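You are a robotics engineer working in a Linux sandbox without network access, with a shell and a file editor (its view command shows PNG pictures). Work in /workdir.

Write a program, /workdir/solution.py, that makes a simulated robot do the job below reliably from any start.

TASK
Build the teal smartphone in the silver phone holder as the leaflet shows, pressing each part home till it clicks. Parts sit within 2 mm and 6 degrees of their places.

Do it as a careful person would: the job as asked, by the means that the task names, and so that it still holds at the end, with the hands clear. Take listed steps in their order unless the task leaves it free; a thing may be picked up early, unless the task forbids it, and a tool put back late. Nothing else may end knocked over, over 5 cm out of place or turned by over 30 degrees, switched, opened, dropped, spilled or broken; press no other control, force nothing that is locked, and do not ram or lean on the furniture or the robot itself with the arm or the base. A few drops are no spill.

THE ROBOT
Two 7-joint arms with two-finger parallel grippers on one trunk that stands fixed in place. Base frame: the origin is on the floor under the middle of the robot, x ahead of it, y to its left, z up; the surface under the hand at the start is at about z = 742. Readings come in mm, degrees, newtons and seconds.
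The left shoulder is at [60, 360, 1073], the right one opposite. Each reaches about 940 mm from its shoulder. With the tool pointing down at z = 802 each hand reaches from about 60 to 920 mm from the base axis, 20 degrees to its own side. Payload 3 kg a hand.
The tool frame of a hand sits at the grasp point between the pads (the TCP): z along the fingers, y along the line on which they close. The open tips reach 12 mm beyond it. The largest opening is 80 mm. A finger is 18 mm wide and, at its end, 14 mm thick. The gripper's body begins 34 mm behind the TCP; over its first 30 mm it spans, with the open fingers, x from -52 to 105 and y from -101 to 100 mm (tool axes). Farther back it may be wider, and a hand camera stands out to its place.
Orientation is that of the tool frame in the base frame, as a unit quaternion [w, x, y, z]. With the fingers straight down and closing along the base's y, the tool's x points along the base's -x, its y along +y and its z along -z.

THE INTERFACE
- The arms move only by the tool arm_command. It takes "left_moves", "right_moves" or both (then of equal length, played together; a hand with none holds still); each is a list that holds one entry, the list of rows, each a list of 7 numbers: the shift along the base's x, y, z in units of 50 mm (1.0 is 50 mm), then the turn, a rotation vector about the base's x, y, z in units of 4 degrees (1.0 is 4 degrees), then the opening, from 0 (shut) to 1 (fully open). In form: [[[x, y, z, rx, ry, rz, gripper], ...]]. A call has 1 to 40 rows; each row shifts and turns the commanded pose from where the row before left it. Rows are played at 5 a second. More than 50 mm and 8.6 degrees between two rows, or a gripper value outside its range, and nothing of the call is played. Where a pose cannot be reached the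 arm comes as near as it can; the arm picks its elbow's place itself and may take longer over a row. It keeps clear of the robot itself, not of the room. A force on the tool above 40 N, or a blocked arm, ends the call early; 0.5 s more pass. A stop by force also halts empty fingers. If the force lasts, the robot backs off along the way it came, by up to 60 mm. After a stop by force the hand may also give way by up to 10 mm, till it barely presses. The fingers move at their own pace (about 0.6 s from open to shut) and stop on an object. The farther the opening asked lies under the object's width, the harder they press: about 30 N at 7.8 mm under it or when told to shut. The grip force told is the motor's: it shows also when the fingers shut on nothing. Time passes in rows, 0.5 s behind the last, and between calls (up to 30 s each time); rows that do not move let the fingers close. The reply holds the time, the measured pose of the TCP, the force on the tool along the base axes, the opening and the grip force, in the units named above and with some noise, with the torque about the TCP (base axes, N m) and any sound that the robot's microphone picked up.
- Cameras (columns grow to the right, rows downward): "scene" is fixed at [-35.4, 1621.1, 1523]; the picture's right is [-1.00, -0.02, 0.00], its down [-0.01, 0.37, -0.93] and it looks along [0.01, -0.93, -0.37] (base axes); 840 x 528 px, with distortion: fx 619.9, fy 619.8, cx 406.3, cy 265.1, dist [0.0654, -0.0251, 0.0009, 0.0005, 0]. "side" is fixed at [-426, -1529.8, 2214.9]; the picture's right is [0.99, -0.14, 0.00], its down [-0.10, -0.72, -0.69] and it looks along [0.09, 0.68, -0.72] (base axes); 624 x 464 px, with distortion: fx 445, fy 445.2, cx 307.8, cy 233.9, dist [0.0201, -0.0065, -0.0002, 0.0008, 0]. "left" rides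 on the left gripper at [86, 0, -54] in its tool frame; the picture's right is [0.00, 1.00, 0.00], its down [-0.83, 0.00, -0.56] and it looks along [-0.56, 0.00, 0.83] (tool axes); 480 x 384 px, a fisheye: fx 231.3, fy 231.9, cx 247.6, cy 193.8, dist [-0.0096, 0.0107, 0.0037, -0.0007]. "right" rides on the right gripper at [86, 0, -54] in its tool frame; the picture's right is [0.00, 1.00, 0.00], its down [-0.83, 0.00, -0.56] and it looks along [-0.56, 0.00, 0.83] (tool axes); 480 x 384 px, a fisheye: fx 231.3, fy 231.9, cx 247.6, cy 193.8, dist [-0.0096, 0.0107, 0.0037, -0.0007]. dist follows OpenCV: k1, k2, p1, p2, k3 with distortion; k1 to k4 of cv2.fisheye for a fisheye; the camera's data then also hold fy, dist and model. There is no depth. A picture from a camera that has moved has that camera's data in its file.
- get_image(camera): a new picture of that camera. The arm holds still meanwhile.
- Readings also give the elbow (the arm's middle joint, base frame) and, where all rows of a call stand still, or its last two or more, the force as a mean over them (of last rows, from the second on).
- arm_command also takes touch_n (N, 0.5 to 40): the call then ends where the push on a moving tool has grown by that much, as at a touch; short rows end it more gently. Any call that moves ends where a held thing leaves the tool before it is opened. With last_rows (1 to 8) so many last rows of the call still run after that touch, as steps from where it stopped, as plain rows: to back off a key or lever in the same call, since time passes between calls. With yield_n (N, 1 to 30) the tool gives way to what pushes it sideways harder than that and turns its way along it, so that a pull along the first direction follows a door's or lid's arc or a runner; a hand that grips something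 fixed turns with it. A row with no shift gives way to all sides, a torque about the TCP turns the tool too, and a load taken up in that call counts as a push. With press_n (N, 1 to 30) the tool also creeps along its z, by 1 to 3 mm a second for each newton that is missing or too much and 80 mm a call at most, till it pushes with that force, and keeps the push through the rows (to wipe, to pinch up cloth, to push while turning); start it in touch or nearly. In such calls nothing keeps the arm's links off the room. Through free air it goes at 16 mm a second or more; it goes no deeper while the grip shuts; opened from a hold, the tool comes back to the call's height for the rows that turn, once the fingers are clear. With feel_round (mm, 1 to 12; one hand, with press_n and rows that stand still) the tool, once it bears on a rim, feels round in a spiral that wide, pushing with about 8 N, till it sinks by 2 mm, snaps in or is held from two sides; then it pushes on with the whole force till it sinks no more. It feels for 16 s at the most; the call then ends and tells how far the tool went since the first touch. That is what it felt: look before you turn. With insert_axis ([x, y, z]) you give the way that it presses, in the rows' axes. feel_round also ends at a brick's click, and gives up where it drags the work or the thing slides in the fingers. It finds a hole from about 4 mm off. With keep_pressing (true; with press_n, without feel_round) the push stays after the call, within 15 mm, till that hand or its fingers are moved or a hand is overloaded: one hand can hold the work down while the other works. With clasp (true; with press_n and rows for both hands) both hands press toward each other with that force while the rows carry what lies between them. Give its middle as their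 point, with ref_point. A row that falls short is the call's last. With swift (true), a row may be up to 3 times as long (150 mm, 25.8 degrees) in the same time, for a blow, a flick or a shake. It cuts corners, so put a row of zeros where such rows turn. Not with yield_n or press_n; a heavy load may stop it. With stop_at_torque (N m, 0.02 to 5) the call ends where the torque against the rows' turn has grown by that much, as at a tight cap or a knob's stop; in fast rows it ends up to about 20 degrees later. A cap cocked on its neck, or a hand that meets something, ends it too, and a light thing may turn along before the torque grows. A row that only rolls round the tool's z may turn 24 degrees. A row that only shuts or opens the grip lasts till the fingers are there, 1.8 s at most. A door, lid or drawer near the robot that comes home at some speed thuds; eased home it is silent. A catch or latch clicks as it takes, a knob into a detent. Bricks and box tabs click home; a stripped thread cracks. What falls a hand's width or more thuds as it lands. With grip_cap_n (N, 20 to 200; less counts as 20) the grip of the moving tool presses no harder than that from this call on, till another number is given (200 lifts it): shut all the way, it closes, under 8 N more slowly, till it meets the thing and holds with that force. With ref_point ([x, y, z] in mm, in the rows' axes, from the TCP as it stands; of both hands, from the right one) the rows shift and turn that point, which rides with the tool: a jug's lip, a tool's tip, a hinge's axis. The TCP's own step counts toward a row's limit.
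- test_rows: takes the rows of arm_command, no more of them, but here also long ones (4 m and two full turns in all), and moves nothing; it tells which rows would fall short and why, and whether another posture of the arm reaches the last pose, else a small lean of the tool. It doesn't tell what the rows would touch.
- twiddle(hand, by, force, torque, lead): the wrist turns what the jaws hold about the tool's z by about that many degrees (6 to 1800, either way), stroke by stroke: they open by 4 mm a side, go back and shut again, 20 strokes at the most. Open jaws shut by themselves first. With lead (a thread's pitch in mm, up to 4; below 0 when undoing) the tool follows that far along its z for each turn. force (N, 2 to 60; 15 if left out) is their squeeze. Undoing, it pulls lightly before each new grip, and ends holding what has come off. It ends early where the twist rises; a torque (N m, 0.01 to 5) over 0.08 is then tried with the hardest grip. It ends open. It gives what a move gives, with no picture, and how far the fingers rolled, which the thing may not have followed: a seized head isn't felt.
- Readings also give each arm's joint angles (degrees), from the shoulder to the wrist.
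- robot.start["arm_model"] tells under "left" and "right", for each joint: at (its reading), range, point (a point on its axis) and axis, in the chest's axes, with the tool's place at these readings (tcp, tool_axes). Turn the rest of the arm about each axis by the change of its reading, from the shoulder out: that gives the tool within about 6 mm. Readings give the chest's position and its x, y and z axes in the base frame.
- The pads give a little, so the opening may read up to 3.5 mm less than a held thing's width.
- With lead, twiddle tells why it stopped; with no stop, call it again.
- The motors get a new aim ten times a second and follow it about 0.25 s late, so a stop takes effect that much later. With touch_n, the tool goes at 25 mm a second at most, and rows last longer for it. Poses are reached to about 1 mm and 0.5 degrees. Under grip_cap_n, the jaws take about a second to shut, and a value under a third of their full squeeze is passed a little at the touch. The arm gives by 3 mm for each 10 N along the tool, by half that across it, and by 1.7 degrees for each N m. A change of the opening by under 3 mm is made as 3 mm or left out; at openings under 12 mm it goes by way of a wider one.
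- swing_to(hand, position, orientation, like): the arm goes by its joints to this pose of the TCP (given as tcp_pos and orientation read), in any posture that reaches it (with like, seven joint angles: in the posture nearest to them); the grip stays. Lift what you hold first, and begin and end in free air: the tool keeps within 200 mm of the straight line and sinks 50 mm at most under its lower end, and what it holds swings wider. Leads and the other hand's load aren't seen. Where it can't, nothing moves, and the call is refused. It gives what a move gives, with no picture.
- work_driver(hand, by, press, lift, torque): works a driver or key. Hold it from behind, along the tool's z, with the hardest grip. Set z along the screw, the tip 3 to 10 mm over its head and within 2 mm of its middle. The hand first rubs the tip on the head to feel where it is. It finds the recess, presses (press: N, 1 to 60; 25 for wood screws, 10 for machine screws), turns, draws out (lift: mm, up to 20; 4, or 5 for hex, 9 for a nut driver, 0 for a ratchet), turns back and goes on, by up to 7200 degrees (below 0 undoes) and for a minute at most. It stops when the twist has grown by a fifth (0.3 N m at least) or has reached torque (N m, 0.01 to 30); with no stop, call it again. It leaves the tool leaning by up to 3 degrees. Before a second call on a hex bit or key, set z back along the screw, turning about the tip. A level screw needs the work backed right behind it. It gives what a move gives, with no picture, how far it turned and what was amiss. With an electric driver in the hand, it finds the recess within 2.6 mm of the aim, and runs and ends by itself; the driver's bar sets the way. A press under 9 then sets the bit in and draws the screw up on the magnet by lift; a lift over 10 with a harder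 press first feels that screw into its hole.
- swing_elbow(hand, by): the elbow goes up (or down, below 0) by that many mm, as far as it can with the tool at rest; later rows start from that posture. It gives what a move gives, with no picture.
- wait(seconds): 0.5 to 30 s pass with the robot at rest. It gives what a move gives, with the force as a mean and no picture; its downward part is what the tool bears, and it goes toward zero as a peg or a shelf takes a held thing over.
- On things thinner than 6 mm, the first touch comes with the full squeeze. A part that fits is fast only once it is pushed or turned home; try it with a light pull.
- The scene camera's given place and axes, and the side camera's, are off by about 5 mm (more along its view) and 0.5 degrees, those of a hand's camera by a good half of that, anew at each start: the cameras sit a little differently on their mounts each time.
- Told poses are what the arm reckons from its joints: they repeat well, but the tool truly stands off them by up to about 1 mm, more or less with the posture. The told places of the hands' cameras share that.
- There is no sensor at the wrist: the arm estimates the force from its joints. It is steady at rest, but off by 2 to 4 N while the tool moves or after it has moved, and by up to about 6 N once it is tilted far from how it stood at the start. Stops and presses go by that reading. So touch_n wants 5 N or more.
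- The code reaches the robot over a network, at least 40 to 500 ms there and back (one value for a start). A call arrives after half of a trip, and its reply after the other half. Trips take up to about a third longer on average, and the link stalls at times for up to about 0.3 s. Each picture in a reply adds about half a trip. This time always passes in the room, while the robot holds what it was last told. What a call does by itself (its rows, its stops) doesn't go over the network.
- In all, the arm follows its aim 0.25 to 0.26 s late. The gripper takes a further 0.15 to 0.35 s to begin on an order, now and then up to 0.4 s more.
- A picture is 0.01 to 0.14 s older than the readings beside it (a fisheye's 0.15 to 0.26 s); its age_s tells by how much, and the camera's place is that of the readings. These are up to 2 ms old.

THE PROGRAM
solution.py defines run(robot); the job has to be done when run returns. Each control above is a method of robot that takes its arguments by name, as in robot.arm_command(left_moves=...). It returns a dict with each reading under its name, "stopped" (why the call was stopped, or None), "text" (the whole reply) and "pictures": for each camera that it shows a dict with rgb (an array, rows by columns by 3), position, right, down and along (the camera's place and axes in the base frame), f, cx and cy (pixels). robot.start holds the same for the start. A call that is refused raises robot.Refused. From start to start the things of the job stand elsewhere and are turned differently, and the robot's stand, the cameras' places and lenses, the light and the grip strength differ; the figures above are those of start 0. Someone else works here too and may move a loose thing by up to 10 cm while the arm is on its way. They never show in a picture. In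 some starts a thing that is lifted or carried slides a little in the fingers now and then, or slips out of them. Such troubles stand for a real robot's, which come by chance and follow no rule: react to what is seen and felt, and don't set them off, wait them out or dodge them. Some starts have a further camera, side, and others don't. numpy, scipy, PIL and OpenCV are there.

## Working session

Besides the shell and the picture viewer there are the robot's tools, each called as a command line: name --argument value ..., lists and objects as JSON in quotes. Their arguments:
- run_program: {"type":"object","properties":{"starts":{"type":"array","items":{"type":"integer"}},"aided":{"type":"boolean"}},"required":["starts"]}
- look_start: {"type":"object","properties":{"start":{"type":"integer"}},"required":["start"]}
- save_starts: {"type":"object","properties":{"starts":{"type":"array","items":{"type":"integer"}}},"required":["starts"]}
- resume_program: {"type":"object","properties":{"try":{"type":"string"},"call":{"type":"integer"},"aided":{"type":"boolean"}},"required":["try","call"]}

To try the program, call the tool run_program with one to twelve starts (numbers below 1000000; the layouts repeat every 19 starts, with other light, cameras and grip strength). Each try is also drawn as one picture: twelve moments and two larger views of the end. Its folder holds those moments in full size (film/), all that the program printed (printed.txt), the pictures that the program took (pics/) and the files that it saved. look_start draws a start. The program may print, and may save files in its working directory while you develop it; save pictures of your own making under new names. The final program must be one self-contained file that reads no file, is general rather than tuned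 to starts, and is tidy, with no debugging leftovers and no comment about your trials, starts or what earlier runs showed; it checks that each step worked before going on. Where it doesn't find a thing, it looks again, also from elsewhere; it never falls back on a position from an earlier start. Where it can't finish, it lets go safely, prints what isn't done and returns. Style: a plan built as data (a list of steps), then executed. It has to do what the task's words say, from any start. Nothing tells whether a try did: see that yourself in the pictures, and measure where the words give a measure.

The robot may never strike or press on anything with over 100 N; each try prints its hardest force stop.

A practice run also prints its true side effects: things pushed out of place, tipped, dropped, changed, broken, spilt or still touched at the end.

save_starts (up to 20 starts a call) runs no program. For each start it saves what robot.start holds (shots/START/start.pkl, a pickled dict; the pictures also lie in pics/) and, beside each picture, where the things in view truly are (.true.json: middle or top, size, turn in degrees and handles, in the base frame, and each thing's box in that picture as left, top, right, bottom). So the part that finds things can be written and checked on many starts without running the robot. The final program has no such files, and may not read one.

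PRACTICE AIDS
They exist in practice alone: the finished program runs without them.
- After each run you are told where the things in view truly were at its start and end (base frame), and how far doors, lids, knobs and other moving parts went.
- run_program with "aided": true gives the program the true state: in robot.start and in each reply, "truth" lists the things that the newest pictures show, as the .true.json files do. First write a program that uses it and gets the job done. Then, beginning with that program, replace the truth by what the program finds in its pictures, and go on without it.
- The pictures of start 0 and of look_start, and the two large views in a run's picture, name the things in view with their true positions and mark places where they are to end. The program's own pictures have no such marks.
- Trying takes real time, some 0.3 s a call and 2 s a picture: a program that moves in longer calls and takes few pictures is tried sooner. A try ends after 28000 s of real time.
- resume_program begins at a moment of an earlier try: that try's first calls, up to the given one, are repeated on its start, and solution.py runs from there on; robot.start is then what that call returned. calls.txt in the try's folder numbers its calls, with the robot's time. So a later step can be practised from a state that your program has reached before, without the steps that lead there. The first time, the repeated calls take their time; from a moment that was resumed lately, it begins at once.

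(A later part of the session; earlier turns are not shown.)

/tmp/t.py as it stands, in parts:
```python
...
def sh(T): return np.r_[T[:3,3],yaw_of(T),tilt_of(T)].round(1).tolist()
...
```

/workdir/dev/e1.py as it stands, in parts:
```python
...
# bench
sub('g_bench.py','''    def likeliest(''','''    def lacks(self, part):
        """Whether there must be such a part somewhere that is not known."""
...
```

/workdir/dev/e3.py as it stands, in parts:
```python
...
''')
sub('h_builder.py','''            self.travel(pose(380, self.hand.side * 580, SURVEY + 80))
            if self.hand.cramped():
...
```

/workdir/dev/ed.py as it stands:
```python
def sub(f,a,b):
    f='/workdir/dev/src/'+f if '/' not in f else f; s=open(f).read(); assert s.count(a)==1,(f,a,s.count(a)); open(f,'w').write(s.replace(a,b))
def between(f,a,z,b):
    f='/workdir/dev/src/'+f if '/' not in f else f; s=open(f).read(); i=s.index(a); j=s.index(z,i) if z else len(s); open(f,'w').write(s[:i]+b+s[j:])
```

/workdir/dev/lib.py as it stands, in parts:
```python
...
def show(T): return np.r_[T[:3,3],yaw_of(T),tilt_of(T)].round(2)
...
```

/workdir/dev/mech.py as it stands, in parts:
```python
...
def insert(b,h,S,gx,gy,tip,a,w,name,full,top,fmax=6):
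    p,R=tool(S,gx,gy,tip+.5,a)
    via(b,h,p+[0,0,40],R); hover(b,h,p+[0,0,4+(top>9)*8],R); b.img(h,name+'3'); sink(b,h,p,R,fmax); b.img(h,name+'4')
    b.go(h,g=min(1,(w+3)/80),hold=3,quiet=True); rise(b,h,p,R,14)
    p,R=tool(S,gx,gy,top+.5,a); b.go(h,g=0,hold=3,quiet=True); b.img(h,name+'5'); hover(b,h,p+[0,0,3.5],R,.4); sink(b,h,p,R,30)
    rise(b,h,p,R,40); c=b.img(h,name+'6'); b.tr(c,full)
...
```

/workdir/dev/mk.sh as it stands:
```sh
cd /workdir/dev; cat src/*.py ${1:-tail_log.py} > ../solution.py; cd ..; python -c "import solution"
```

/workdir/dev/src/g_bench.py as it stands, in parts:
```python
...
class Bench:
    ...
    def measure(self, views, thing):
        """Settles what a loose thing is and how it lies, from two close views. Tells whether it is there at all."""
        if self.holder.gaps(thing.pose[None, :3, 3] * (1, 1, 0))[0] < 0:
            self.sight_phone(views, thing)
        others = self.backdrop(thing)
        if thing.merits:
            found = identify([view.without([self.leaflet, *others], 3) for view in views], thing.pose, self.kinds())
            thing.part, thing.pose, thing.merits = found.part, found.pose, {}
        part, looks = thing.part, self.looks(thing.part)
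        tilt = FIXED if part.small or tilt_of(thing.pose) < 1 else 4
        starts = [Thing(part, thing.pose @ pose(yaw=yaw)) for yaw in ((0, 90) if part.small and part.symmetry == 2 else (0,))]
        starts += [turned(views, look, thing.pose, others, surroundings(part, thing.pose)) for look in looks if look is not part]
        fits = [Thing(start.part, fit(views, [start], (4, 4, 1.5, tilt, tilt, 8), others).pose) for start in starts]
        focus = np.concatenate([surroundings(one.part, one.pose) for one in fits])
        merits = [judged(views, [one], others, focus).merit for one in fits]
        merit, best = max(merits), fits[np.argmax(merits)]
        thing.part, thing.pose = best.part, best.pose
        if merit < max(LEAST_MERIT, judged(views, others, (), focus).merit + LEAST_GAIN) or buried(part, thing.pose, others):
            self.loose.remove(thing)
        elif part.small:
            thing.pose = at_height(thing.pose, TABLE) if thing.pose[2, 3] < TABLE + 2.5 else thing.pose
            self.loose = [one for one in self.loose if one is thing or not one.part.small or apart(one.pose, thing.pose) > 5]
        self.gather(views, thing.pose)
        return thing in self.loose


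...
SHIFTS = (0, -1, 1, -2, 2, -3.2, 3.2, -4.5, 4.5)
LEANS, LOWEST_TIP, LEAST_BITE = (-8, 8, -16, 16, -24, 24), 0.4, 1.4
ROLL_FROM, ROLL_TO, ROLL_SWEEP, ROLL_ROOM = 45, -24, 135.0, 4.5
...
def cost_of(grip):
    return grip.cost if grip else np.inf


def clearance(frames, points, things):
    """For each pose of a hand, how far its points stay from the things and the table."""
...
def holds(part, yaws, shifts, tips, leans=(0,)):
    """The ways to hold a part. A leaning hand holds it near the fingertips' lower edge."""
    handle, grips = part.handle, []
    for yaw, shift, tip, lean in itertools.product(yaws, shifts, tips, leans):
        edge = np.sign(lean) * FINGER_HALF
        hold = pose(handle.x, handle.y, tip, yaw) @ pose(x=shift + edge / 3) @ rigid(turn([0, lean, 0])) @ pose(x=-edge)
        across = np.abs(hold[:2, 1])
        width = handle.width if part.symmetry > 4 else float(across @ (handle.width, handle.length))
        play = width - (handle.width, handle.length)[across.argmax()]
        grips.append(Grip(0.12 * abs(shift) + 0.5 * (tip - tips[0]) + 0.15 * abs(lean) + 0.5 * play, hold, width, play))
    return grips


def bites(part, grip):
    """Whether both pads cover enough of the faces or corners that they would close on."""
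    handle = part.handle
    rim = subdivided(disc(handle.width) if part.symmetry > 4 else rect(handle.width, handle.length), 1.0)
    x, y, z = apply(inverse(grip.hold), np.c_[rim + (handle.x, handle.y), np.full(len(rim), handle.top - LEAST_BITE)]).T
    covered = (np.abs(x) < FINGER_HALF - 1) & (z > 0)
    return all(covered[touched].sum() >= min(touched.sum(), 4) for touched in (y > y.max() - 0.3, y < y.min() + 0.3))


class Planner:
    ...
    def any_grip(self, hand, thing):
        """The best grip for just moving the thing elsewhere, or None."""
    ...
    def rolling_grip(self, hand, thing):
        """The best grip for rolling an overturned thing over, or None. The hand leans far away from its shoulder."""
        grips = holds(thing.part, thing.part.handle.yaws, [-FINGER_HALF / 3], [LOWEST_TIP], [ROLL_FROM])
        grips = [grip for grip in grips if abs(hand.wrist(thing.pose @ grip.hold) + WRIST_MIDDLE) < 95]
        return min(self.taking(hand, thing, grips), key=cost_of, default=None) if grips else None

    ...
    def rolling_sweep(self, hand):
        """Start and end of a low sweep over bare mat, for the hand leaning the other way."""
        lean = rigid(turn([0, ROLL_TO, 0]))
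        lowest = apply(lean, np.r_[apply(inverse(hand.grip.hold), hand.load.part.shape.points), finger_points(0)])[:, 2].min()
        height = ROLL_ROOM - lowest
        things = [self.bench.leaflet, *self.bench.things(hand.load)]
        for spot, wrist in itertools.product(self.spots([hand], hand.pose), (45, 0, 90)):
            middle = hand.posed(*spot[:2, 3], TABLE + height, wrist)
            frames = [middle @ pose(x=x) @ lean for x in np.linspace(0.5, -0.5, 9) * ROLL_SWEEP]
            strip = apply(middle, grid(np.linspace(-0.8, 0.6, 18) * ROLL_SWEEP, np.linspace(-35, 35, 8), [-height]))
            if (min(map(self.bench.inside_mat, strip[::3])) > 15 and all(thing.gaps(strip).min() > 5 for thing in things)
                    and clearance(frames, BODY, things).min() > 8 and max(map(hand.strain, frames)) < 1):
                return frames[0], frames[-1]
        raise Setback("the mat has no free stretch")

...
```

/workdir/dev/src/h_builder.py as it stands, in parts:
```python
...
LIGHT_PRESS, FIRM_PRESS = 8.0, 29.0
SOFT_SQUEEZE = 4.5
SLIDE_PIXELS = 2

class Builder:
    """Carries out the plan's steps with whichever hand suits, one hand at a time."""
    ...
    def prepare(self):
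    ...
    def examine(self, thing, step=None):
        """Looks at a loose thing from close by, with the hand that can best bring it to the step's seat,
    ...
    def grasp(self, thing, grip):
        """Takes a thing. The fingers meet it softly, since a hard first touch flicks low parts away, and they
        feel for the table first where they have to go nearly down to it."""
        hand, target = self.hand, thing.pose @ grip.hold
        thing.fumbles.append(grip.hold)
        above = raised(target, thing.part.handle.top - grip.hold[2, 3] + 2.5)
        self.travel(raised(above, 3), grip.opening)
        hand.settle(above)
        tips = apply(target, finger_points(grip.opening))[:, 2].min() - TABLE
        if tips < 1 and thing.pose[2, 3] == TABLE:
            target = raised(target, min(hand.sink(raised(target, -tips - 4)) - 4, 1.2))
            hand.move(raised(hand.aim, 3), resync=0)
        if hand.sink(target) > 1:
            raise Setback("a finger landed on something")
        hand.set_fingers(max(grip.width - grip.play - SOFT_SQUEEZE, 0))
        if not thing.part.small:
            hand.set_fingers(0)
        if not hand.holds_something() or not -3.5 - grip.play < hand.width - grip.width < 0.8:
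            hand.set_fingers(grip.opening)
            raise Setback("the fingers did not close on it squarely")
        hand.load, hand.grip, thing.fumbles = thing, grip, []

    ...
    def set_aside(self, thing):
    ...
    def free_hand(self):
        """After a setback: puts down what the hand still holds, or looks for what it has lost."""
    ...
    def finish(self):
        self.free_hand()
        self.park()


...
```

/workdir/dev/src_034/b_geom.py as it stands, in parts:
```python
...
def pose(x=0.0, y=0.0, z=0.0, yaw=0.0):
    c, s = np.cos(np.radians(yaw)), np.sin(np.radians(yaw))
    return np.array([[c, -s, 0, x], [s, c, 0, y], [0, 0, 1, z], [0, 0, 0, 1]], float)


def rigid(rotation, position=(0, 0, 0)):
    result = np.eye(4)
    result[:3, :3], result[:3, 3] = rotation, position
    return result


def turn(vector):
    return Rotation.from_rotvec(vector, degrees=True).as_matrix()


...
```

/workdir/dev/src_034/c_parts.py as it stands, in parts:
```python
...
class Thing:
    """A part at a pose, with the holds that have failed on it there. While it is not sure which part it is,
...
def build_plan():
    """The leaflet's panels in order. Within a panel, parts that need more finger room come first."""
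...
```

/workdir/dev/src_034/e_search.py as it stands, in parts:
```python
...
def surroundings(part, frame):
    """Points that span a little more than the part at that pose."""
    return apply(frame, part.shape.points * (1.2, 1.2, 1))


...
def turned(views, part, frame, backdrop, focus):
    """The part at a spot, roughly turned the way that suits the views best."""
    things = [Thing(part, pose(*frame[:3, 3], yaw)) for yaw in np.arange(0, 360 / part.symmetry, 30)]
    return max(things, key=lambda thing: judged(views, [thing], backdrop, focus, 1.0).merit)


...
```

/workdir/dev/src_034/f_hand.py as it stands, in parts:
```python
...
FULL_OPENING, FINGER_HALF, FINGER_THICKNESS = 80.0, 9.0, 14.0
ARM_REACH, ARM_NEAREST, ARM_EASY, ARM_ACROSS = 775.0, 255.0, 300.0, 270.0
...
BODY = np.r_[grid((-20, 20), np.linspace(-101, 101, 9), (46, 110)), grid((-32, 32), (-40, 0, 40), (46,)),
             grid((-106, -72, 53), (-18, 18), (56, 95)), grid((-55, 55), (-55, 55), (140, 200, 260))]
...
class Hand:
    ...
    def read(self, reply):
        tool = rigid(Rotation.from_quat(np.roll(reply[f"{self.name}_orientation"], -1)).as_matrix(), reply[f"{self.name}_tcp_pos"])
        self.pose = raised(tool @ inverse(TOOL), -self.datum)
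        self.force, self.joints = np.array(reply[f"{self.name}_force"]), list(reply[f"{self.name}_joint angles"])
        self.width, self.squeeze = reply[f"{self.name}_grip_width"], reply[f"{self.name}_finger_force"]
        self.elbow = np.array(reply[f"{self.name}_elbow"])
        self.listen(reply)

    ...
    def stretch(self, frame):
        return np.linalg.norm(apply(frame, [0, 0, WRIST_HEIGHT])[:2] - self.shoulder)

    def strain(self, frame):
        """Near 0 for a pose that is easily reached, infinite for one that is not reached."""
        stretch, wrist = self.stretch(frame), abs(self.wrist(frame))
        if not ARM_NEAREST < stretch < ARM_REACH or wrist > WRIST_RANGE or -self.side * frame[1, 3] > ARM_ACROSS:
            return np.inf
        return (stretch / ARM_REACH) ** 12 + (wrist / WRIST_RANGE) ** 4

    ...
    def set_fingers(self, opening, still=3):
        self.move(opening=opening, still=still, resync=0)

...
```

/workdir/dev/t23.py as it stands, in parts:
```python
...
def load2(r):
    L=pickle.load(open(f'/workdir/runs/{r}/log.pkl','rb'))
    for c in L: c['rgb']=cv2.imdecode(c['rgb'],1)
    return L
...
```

```bash
cd /workdir/runs; python - <<'E'
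import glob,re
for f in sorted(glob.glob('02[58]_*/events.txt')+glob.glob('03[14]_*/events.txt')):
    L=open(f).read().split('\n')
    for i,l in enumerate(L):
        if ' pick ' in l and 'seatyaw False' in l and ', 45.0]' not in l and '031_start26' not in f:
            m=[x for x in L[max(0,i-3):i] if 'measure' in x]; res=[x for x in L[i+1:i+5] if 'held w' in x or '!' in x][:1]
            pos=re.findall(r'\[[^]]*\]',m[-1])[1] if m else ''
            print(f[:11],l.split('pick')[1][:75].replace('seatyaw False',''),pos,res and res[0][4:45])
E
cd ../dev; python - <<'E'
from t23 import *
L=load2('034_start21'); b=L[62]['bench']; print(show(b['leaflet']),show(b['holder']))
ims=[]
for k in (61,62,65,66):
    c=L[k]; print(show(c['H'])); ims.append(c['rgb'][:,:,::-1])
cv2.imwrite('/workdir/v/a.png',np.vstack([np.hstack(ims[:2]),np.hstack(ims[2:])]))
E
```

```text
028_start0/  battery cost 0.1 hold [0.0, 0.0, 1.8, 90.0, 0.0]  52.0 60.0 [673.0, 117.2, 750.8, -90.2, 14.2]   held w 51.1 29.6
028_start1/  processor shield cost 0.1 hold [0.0, 0.0, 1.3, -90.0, 0.0]  1 [654.4, -124.4, 742.0, 102.0, 0.0]  held w 15.2 10.4
028_start1/  headphone port cost 0.0 hold [0.0, 0.0, 1.3, -90.0, 0.0]  7.0 [627.8, -248.3, 742.0, 111.0, 0.0]   held w 6.2 11.4
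028_start18  phone frame cost 0.0 hold [0.0, 0.0, 1.3, 90.0, 0.0]  60.0 68 [489.9, 15.8, 751.7, 140.4, 7.8]  held w 58.9 32.5
028_start18  charging board cost 0.0 hold [0.0, -4.4, 3.1, -90.0, 0.0]  7. [485.2, 205.1, 753.2, 51.0, 4.0]  held w 7.0 16.8
028_start18  processor shield cost 0.1 hold [0.0, 0.0, 1.3, -90.0, 0.0]  1 [656.6, -102.7, 742.0, 109.3, 0.0]  held w 15.4 13.4
028_start3/  processor shield cost 4.5 hold [6.0, -10.3, 1.7, -60.0, 8.0]  [614.7, -15.5, 742.0, 80.1, 0.0]  ! grasp the fingers did not close on it 
028_start3/  processor shield cost 4.0 hold [5.7, 0.0, 2.9, 0.0, 16.0]  14 [610.1, -17.1, 742.0, 54.2, 0.0]  held w 13.2 19.6
028_start4/  vibration unit cost 2.4 hold [-5.2, 3.0, 1.3, -30.0, 0.0]  16 [656.5, -109.7, 742.0, 52.2, 0.0]  held w 13.9 19.7
028_start4/  lens cap cost -0.2 hold [-2.6, 1.5, 0.4, -30.0, 0.0]  12 20.0 [328.3, -444.5, 742.0, 33.3, 0.0]   held w 10.5 13.4
028_start5/  charging board cost 0.7 hold [0.0, 1.6, 3.1, 90.0, 0.0]  7.5  [392.1, -52.2, 745.4, -32.8, 2.4]  held w 6.9 29.4
028_start5/  processor shield cost 0.2 hold [0.0, 6.0, 0.4, -90.0, 0.0]  1 [325.5, -223.8, 742.0, 81.5, 0.0]  held w 15.2 13.6
031_start24  charging board cost 0.0 hold [0.0, -4.4, 3.1, 180.0, 0.0]  12 [391.8, -50.8, 746.5, -32.4, 2.4]  held w 11.7 34.0
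031_start24  processor shield cost -0.2 hold [0.0, 3.0, 0.4, -90.0, 0.0]   [324.7, -222.4, 742.0, 81.9, 0.0]  held w 15.0 20.1
031_start25  charging board cost 0.7 hold [0.0, 1.6, 3.1, 90.0, 0.0]  7.5  [544.6, -137.8, 750.2, -26.9, 0.6]  held w 6.8 35.8
031_start25  radio shield cost 0.1 hold [0.0, 0.0, 1.3, -90.0, 0.0]  13.0  [683.3, -349.2, 742.0, 67.6, 0.0]  held w 11.8 25.6
031_start27  radio shield cost 3.0 hold [-1.5, -2.6, 1.3, 60.0, 0.0]  18.3 [529.5, -86.0, 742.0, 32.1, 0.0]  held w 12.0 17.0
031_start27  zoom camera cost 2.1 hold [0.0, 0.0, 1.3, -30.0, 0.0]  17.6 2 [714.5, -172.5, 742.0, 42.6, 0.0]  held w 15.4 25.3
031_start27  vibration unit cost 1.1 hold [0.0, 0.0, 1.3, -150.0, 0.0]  16 [589.0, 30.4, 742.0, 58.7, 0.0]   held w 13.9 18.6
031_start28  vibration unit cost 0.2 hold [0.0, 0.0, 1.3, -90.0, 0.0]  8.0 [708.6, 154.8, 742.0, 75.4, 0.0]   held w 6.9 29.7
031_start28  headphone port cost 3.2 hold [5.7, 0.0, 2.9, 0.0, 16.0]  13.0 [810.3, -36.4, 742.0, 16.8, 0.0]   held w 12.0 20.7
031_start29  headphone port cost 1.8 hold [0.0, 6.0, 0.4, -90.0, 0.0]  7.0 [329.9, -299.5, 742.0, 114.5, 0.0]  held w 5.9 23.3
031_start31  charging board cost 0.0 hold [0.0, -4.4, 3.1, 0.0, 0.0]  12.4 [428.1, 40.1, 745.8, -112.9, 11.9]  held w 11.8 32.8
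031_start31  processor shield cost 3.0 hold [1.5, 2.6, 1.3, 60.0, 0.0]  20 [639.6, -19.5, 742.0, 33.7, 0.0]  held w 18.4 26.5
031_start33  charging board cost 1.2 hold [-0.0, -10.3, 4.4, 90.0, 8.0]  7 [430.1, -74.3, 746.8, -29.0, 28.3]  held w 6.9 35.4
031_start33  zoom camera cost 3.9 hold [-10.3, -6.0, 1.7, -150.0, 8.0]  17 [649.4, 52.1, 742.0, 157.1, 0.0]  ! grasp the fingers did not close on it 
031_start34  main board cost 0.3 hold [0.5, -10.0, 3.2, 0.0, 0.0]  14.0 22 [748.7, 182.0, 752.6, -84.1, 0.0]  held w 12.8 39.2
031_start34  lens cap cost 4.1 hold [5.5, -1.5, 2.9, -15.0, 16.0]  12 20.0 [800.4, -26.0, 742.0, -2.7, 0.0]   held w 10.8 20.2
031_start36  headphone port cost 0.3 hold [0.0, 0.0, 1.3, -90.0, 0.0]  7.0 [743.2, -211.6, 742.0, 108.6, 0.0]   held w 6.0 15.9
031_start36  lens cap cost 0.1 hold [-5.2, 3.0, 0.4, -30.0, 0.0]  12 20.0 [431.3, -285.2, 742.0, 36.1, 0.0]   held w 10.8 13.2
034_start21  earpiece cost 4.4 hold [0.0, 6.0, 0.4, -90.0, 0.0]  15.0 23.0 [493.1, 1.9, 742.0, 97.4, 0.0]  held w 14.1 24.6
034_start21  radio shield cost 9.9 hold [3.7, -3.7, 4.1, -45.0, 24.0]  19. [868.5, -409.6, 742.0, 96.8, 0.0]  ! grasp the fingers did not close on it 
034_start26  loudspeaker cost 0.9 hold [0.0, 0.0, 1.3, 90.0, 0.0]  17.0 25 [530.4, -243.6, 742.0, 153.4, 0.0]   held w 16.0 17.6
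034_start26  lens cap cost 3.9 hold [-5.8, 1.6, 0.4, 165.0, 0.0]  12.0 20. [342.9, -134.4, 742.0, 9.1, 0.0]   held w 11.0 15.1
034_start33  charging board cost 1.2 hold [-0.0, -10.3, 4.4, 90.0, 8.0]  7 [430.6, -74.4, 746.3, -28.7, 28.1]  held w 6.9 34.8
034_start33  earpiece cost 0.4 hold [0.0, 0.0, 1.3, -90.0, 0.0]  15.0 23.0 [545.9, -160.0, 742.0, 21.8, 0.0]  held w 13.9 21.5
034_start33  headphone port cost 0.0 hold [0.0, 0.0, 1.3, 180.0, 0.0]  7.0 [605.5, -246.5, 742.0, 125.5, 0.0]   held w 5.9 22.1
034_start40  radio shield cost 10.0 hold [-3.7, -3.7, 4.1, -135.0, 24.0]   [869.4, -409.7, 742.0, 97.4, 0.0]  held w 16.4 32.4
034_start41  processor shield cost 5.4 hold [4.2, -4.2, 1.7, -45.0, 8.0]   [614.6, -15.8, 742.0, 80.4, 0.0]  held w 18.9 32.1
034_start41  loudspeaker cost 2.4 hold [0.0, 0.0, 1.3, 90.0, 0.0]  17.0 25 [684.3, -199.2, 742.0, -1.4, 0.0]   held w 16.4 15.8
034_start47  radio shield cost 0.8 hold [0.0, 0.0, 1.3, 0.0, 0.0]  13.0 21 [655.5, -109.6, 742.0, 145.1, 0.0]  held w 12.3 11.2
034_start47  wide camera cost 0.5 hold [0.0, 0.0, 1.3, 90.0, 0.0]  11.0 19 [761.2, -150.7, 742.0, -8.8, 0.0]  held w 10.2 11.0
034_start47  headphone port cost 3.2 hold [-0.0, -5.7, 2.9, -90.0, 16.0]   [811.1, -37.2, 742.0, 18.6, 0.0]   held w 12.3 12.4
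034_start49  main board cost 0.1 hold [0.5, -10.0, 3.2, 90.0, 0.0]  10.0 1 [717.3, 118.5, 750.7, -94.5, 22.0]  held w 9.0 23.1
034_start49  radio shield cost 0.7 hold [0.0, 0.0, 1.3, 90.0, 0.0]  14.0 2 [753.0, -107.0, 742.0, 157.5, 0.0]  held w 12.9 22.0
034_start49  wide camera cost 0.7 hold [0.0, 0.0, 1.3, 0.0, 0.0]  11.0 19. [786.9, -183.2, 742.0, 37.4, 0.0]   held w 10.0 20.4
034_start49  zoom camera cost 0.0 hold [0.0, 0.0, 1.3, 90.0, 0.0]  11.0 19 [529.8, 14.5, 742.0, 163.4, 0.0]   held w 10.0 20.3
034_start52  loudspeaker cost 0.6 hold [0.0, 0.0, 1.3, -90.0, 0.0]  17.0 2 [612.4, -133.7, 742.0, 46.4, 0.0]   held w 16.0 18.5
034_start52  loudspeaker cost 0.0 hold [0.0, 0.0, 1.3, 90.0, 0.0]  17.0 25 [587.6, -131.1, 742.0, 1.7, 0.0]   held w 16.0 18.4
034_start52  lens cap cost 0.4 hold [0.0, 0.0, 1.3, -15.0, 0.0]  12.0 20.0 [645.7, -56.5, 742.0, 0.7, 0.0]   held w 10.9 16.6
[ 795.08 -164.15  742.      4.04   58.  ] [ 679.66 -180.19  741.97  -90.41    0.08]
[ 803.5  -408.2   786.4    71.29    0.  ]
[ 794.28 -407.77  786.9   -18.53    0.16]
[ 760.4 -379.2  786.9  -45.9    0. ]
[ 800.18 -375.41  786.9    43.94    0.11]
```

View /workdir/v/a.png

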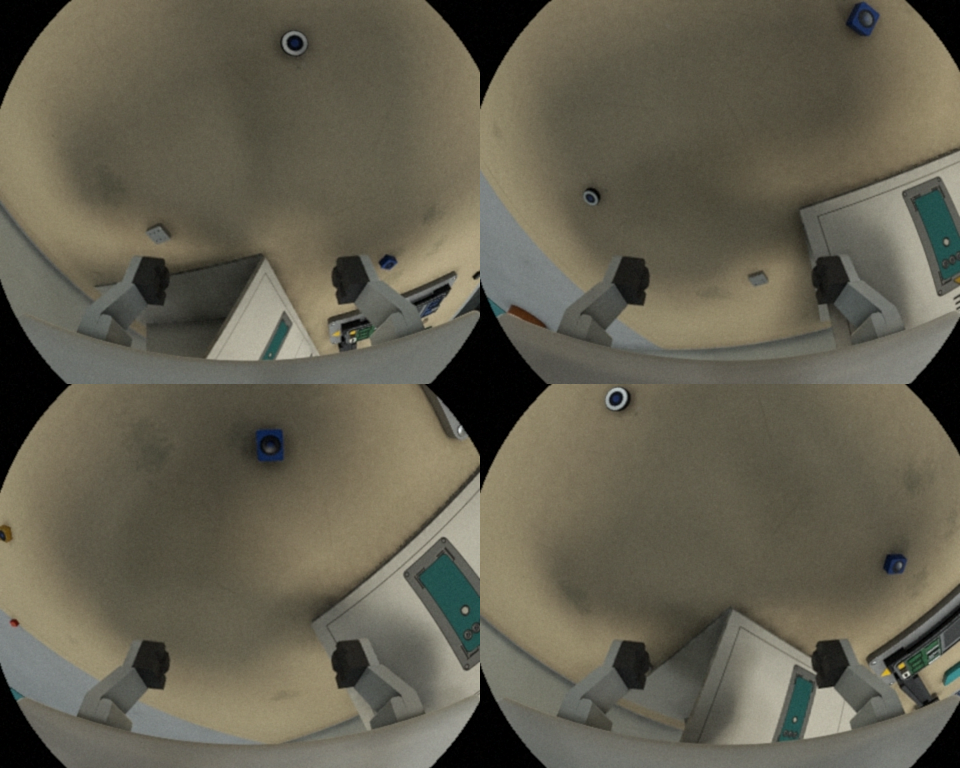

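```bash
cd /workdir/dev; cat > /tmp/e2.py <<'E'
import sys; sys.path.insert(0,'/workdir/dev')
from ed import *
sub('g_bench.py','LEANS, LOWEST_TIP, LEAST_BITE = (-8, 8, -16, 16, -24, 24), 0.4, 1.4','LEANS, LOWEST_TIP, LEAST_BITE, LEAN_INSET = (-8, 8, -16, 16, -24, 24), 0.4, 1.4, 2.2')
sub('g_bench.py','''        edge = np.sign(lean) * FINGER_HALF
        hold = pose(handle.x, handle.y, tip, yaw) @ pose(x=shift + edge / 3) @ rigid(turn([0, lean, 0])) @ pose(x=-edge)
''','''        inset, edge = np.sign(lean) * np.array([LEAN_INSET, FINGER_HALF])
        hold = pose(handle.x, handle.y, tip, yaw) @ pose(x=shift + inset) @ rigid(turn([0, lean, 0])) @ pose(x=-edge)
''')
sub('g_bench.py','[-FINGER_HALF / 3]','[-LEAN_INSET]')
sub('g_bench.py','FINGER_HALF - 1) & (z > 0)','FINGER_HALF - 0.5) & (z > 0)')
sub('g_bench.py','''min(touched.sum(), 4) for touched in (y > y.max() - 0.3, y < y.min() + 0.3))''','''min(touched.sum(), 5) for touched in (y > y.max() - 0.15, y < y.min() + 0.15))''')
sub('g_bench.py','''                    and clearance(frames, BODY, things).min() > 8 and max(map(hand.strain, frames)) < 1):''','''                    and clearance(frames, BODY, things).min() > 8
                    and all(hand.strain(frame) < 1 and hand.stretch(frame) > ARM_EASY + 30 for frame in frames)):''')
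between('g_bench.py','        starts = [Thing(part, thing.pose @ pose(yaw=yaw))','        fits = [Thing(start.part','''        starts = [thing if look is part else turned(views, look, thing.pose, others, surroundings(part, thing.pose)) for look in looks]
        starts += [Thing(start.part, start.pose @ pose(yaw=90)) for start in starts if part.small and start.part.symmetry == 2]
''')
sub('h_builder.py','''        hand.set_fingers(max(grip.width - grip.play - SOFT_SQUEEZE, 0))
''','''        for more in np.arange(0, grip.play + 3, 3.2):
            hand.set_fingers(max(grip.width - SOFT_SQUEEZE - more, 0))
            if hand.squeeze > LEAST_SQUEEZE:
                break
''')
sub('h_builder.py','SOFT_SQUEEZE = 4.5\n','SOFT_SQUEEZE, LEAST_SQUEEZE = 4.5, 9.0\n')
E
python /tmp/e2.py; cat > x5.py <<'E'

def _run(robot):
    b=Builder(robot); b.prepare(); plan=build_plan(); STATE['stepobj']=plan[0]; pl=b.planner; B=b.bench
    hard=[]
    for t in list(B.loose):
        if t.part.small:
            g=min((pl.any_grip(h,t) for h in b.hands),key=cost_of)
            if cost_of(g)>1.6: hard.append(t)
    for t in hard:
        out=[]
        for i in range(4):
            try:
                b.free_hand()
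                if not b.examine(t): out.append('gone'); break
                out.append(sh(t.pose)); b.set_aside(t); out.append('ok'); break
            except Setback as e: out.append(str(e)[:50])
        print(t.part.name,out)
    b.finish()
E
cat tail_log.py x5.py > /tmp/t.py; sh mk.sh /tmp/t.py
```

```text
(no output)
```

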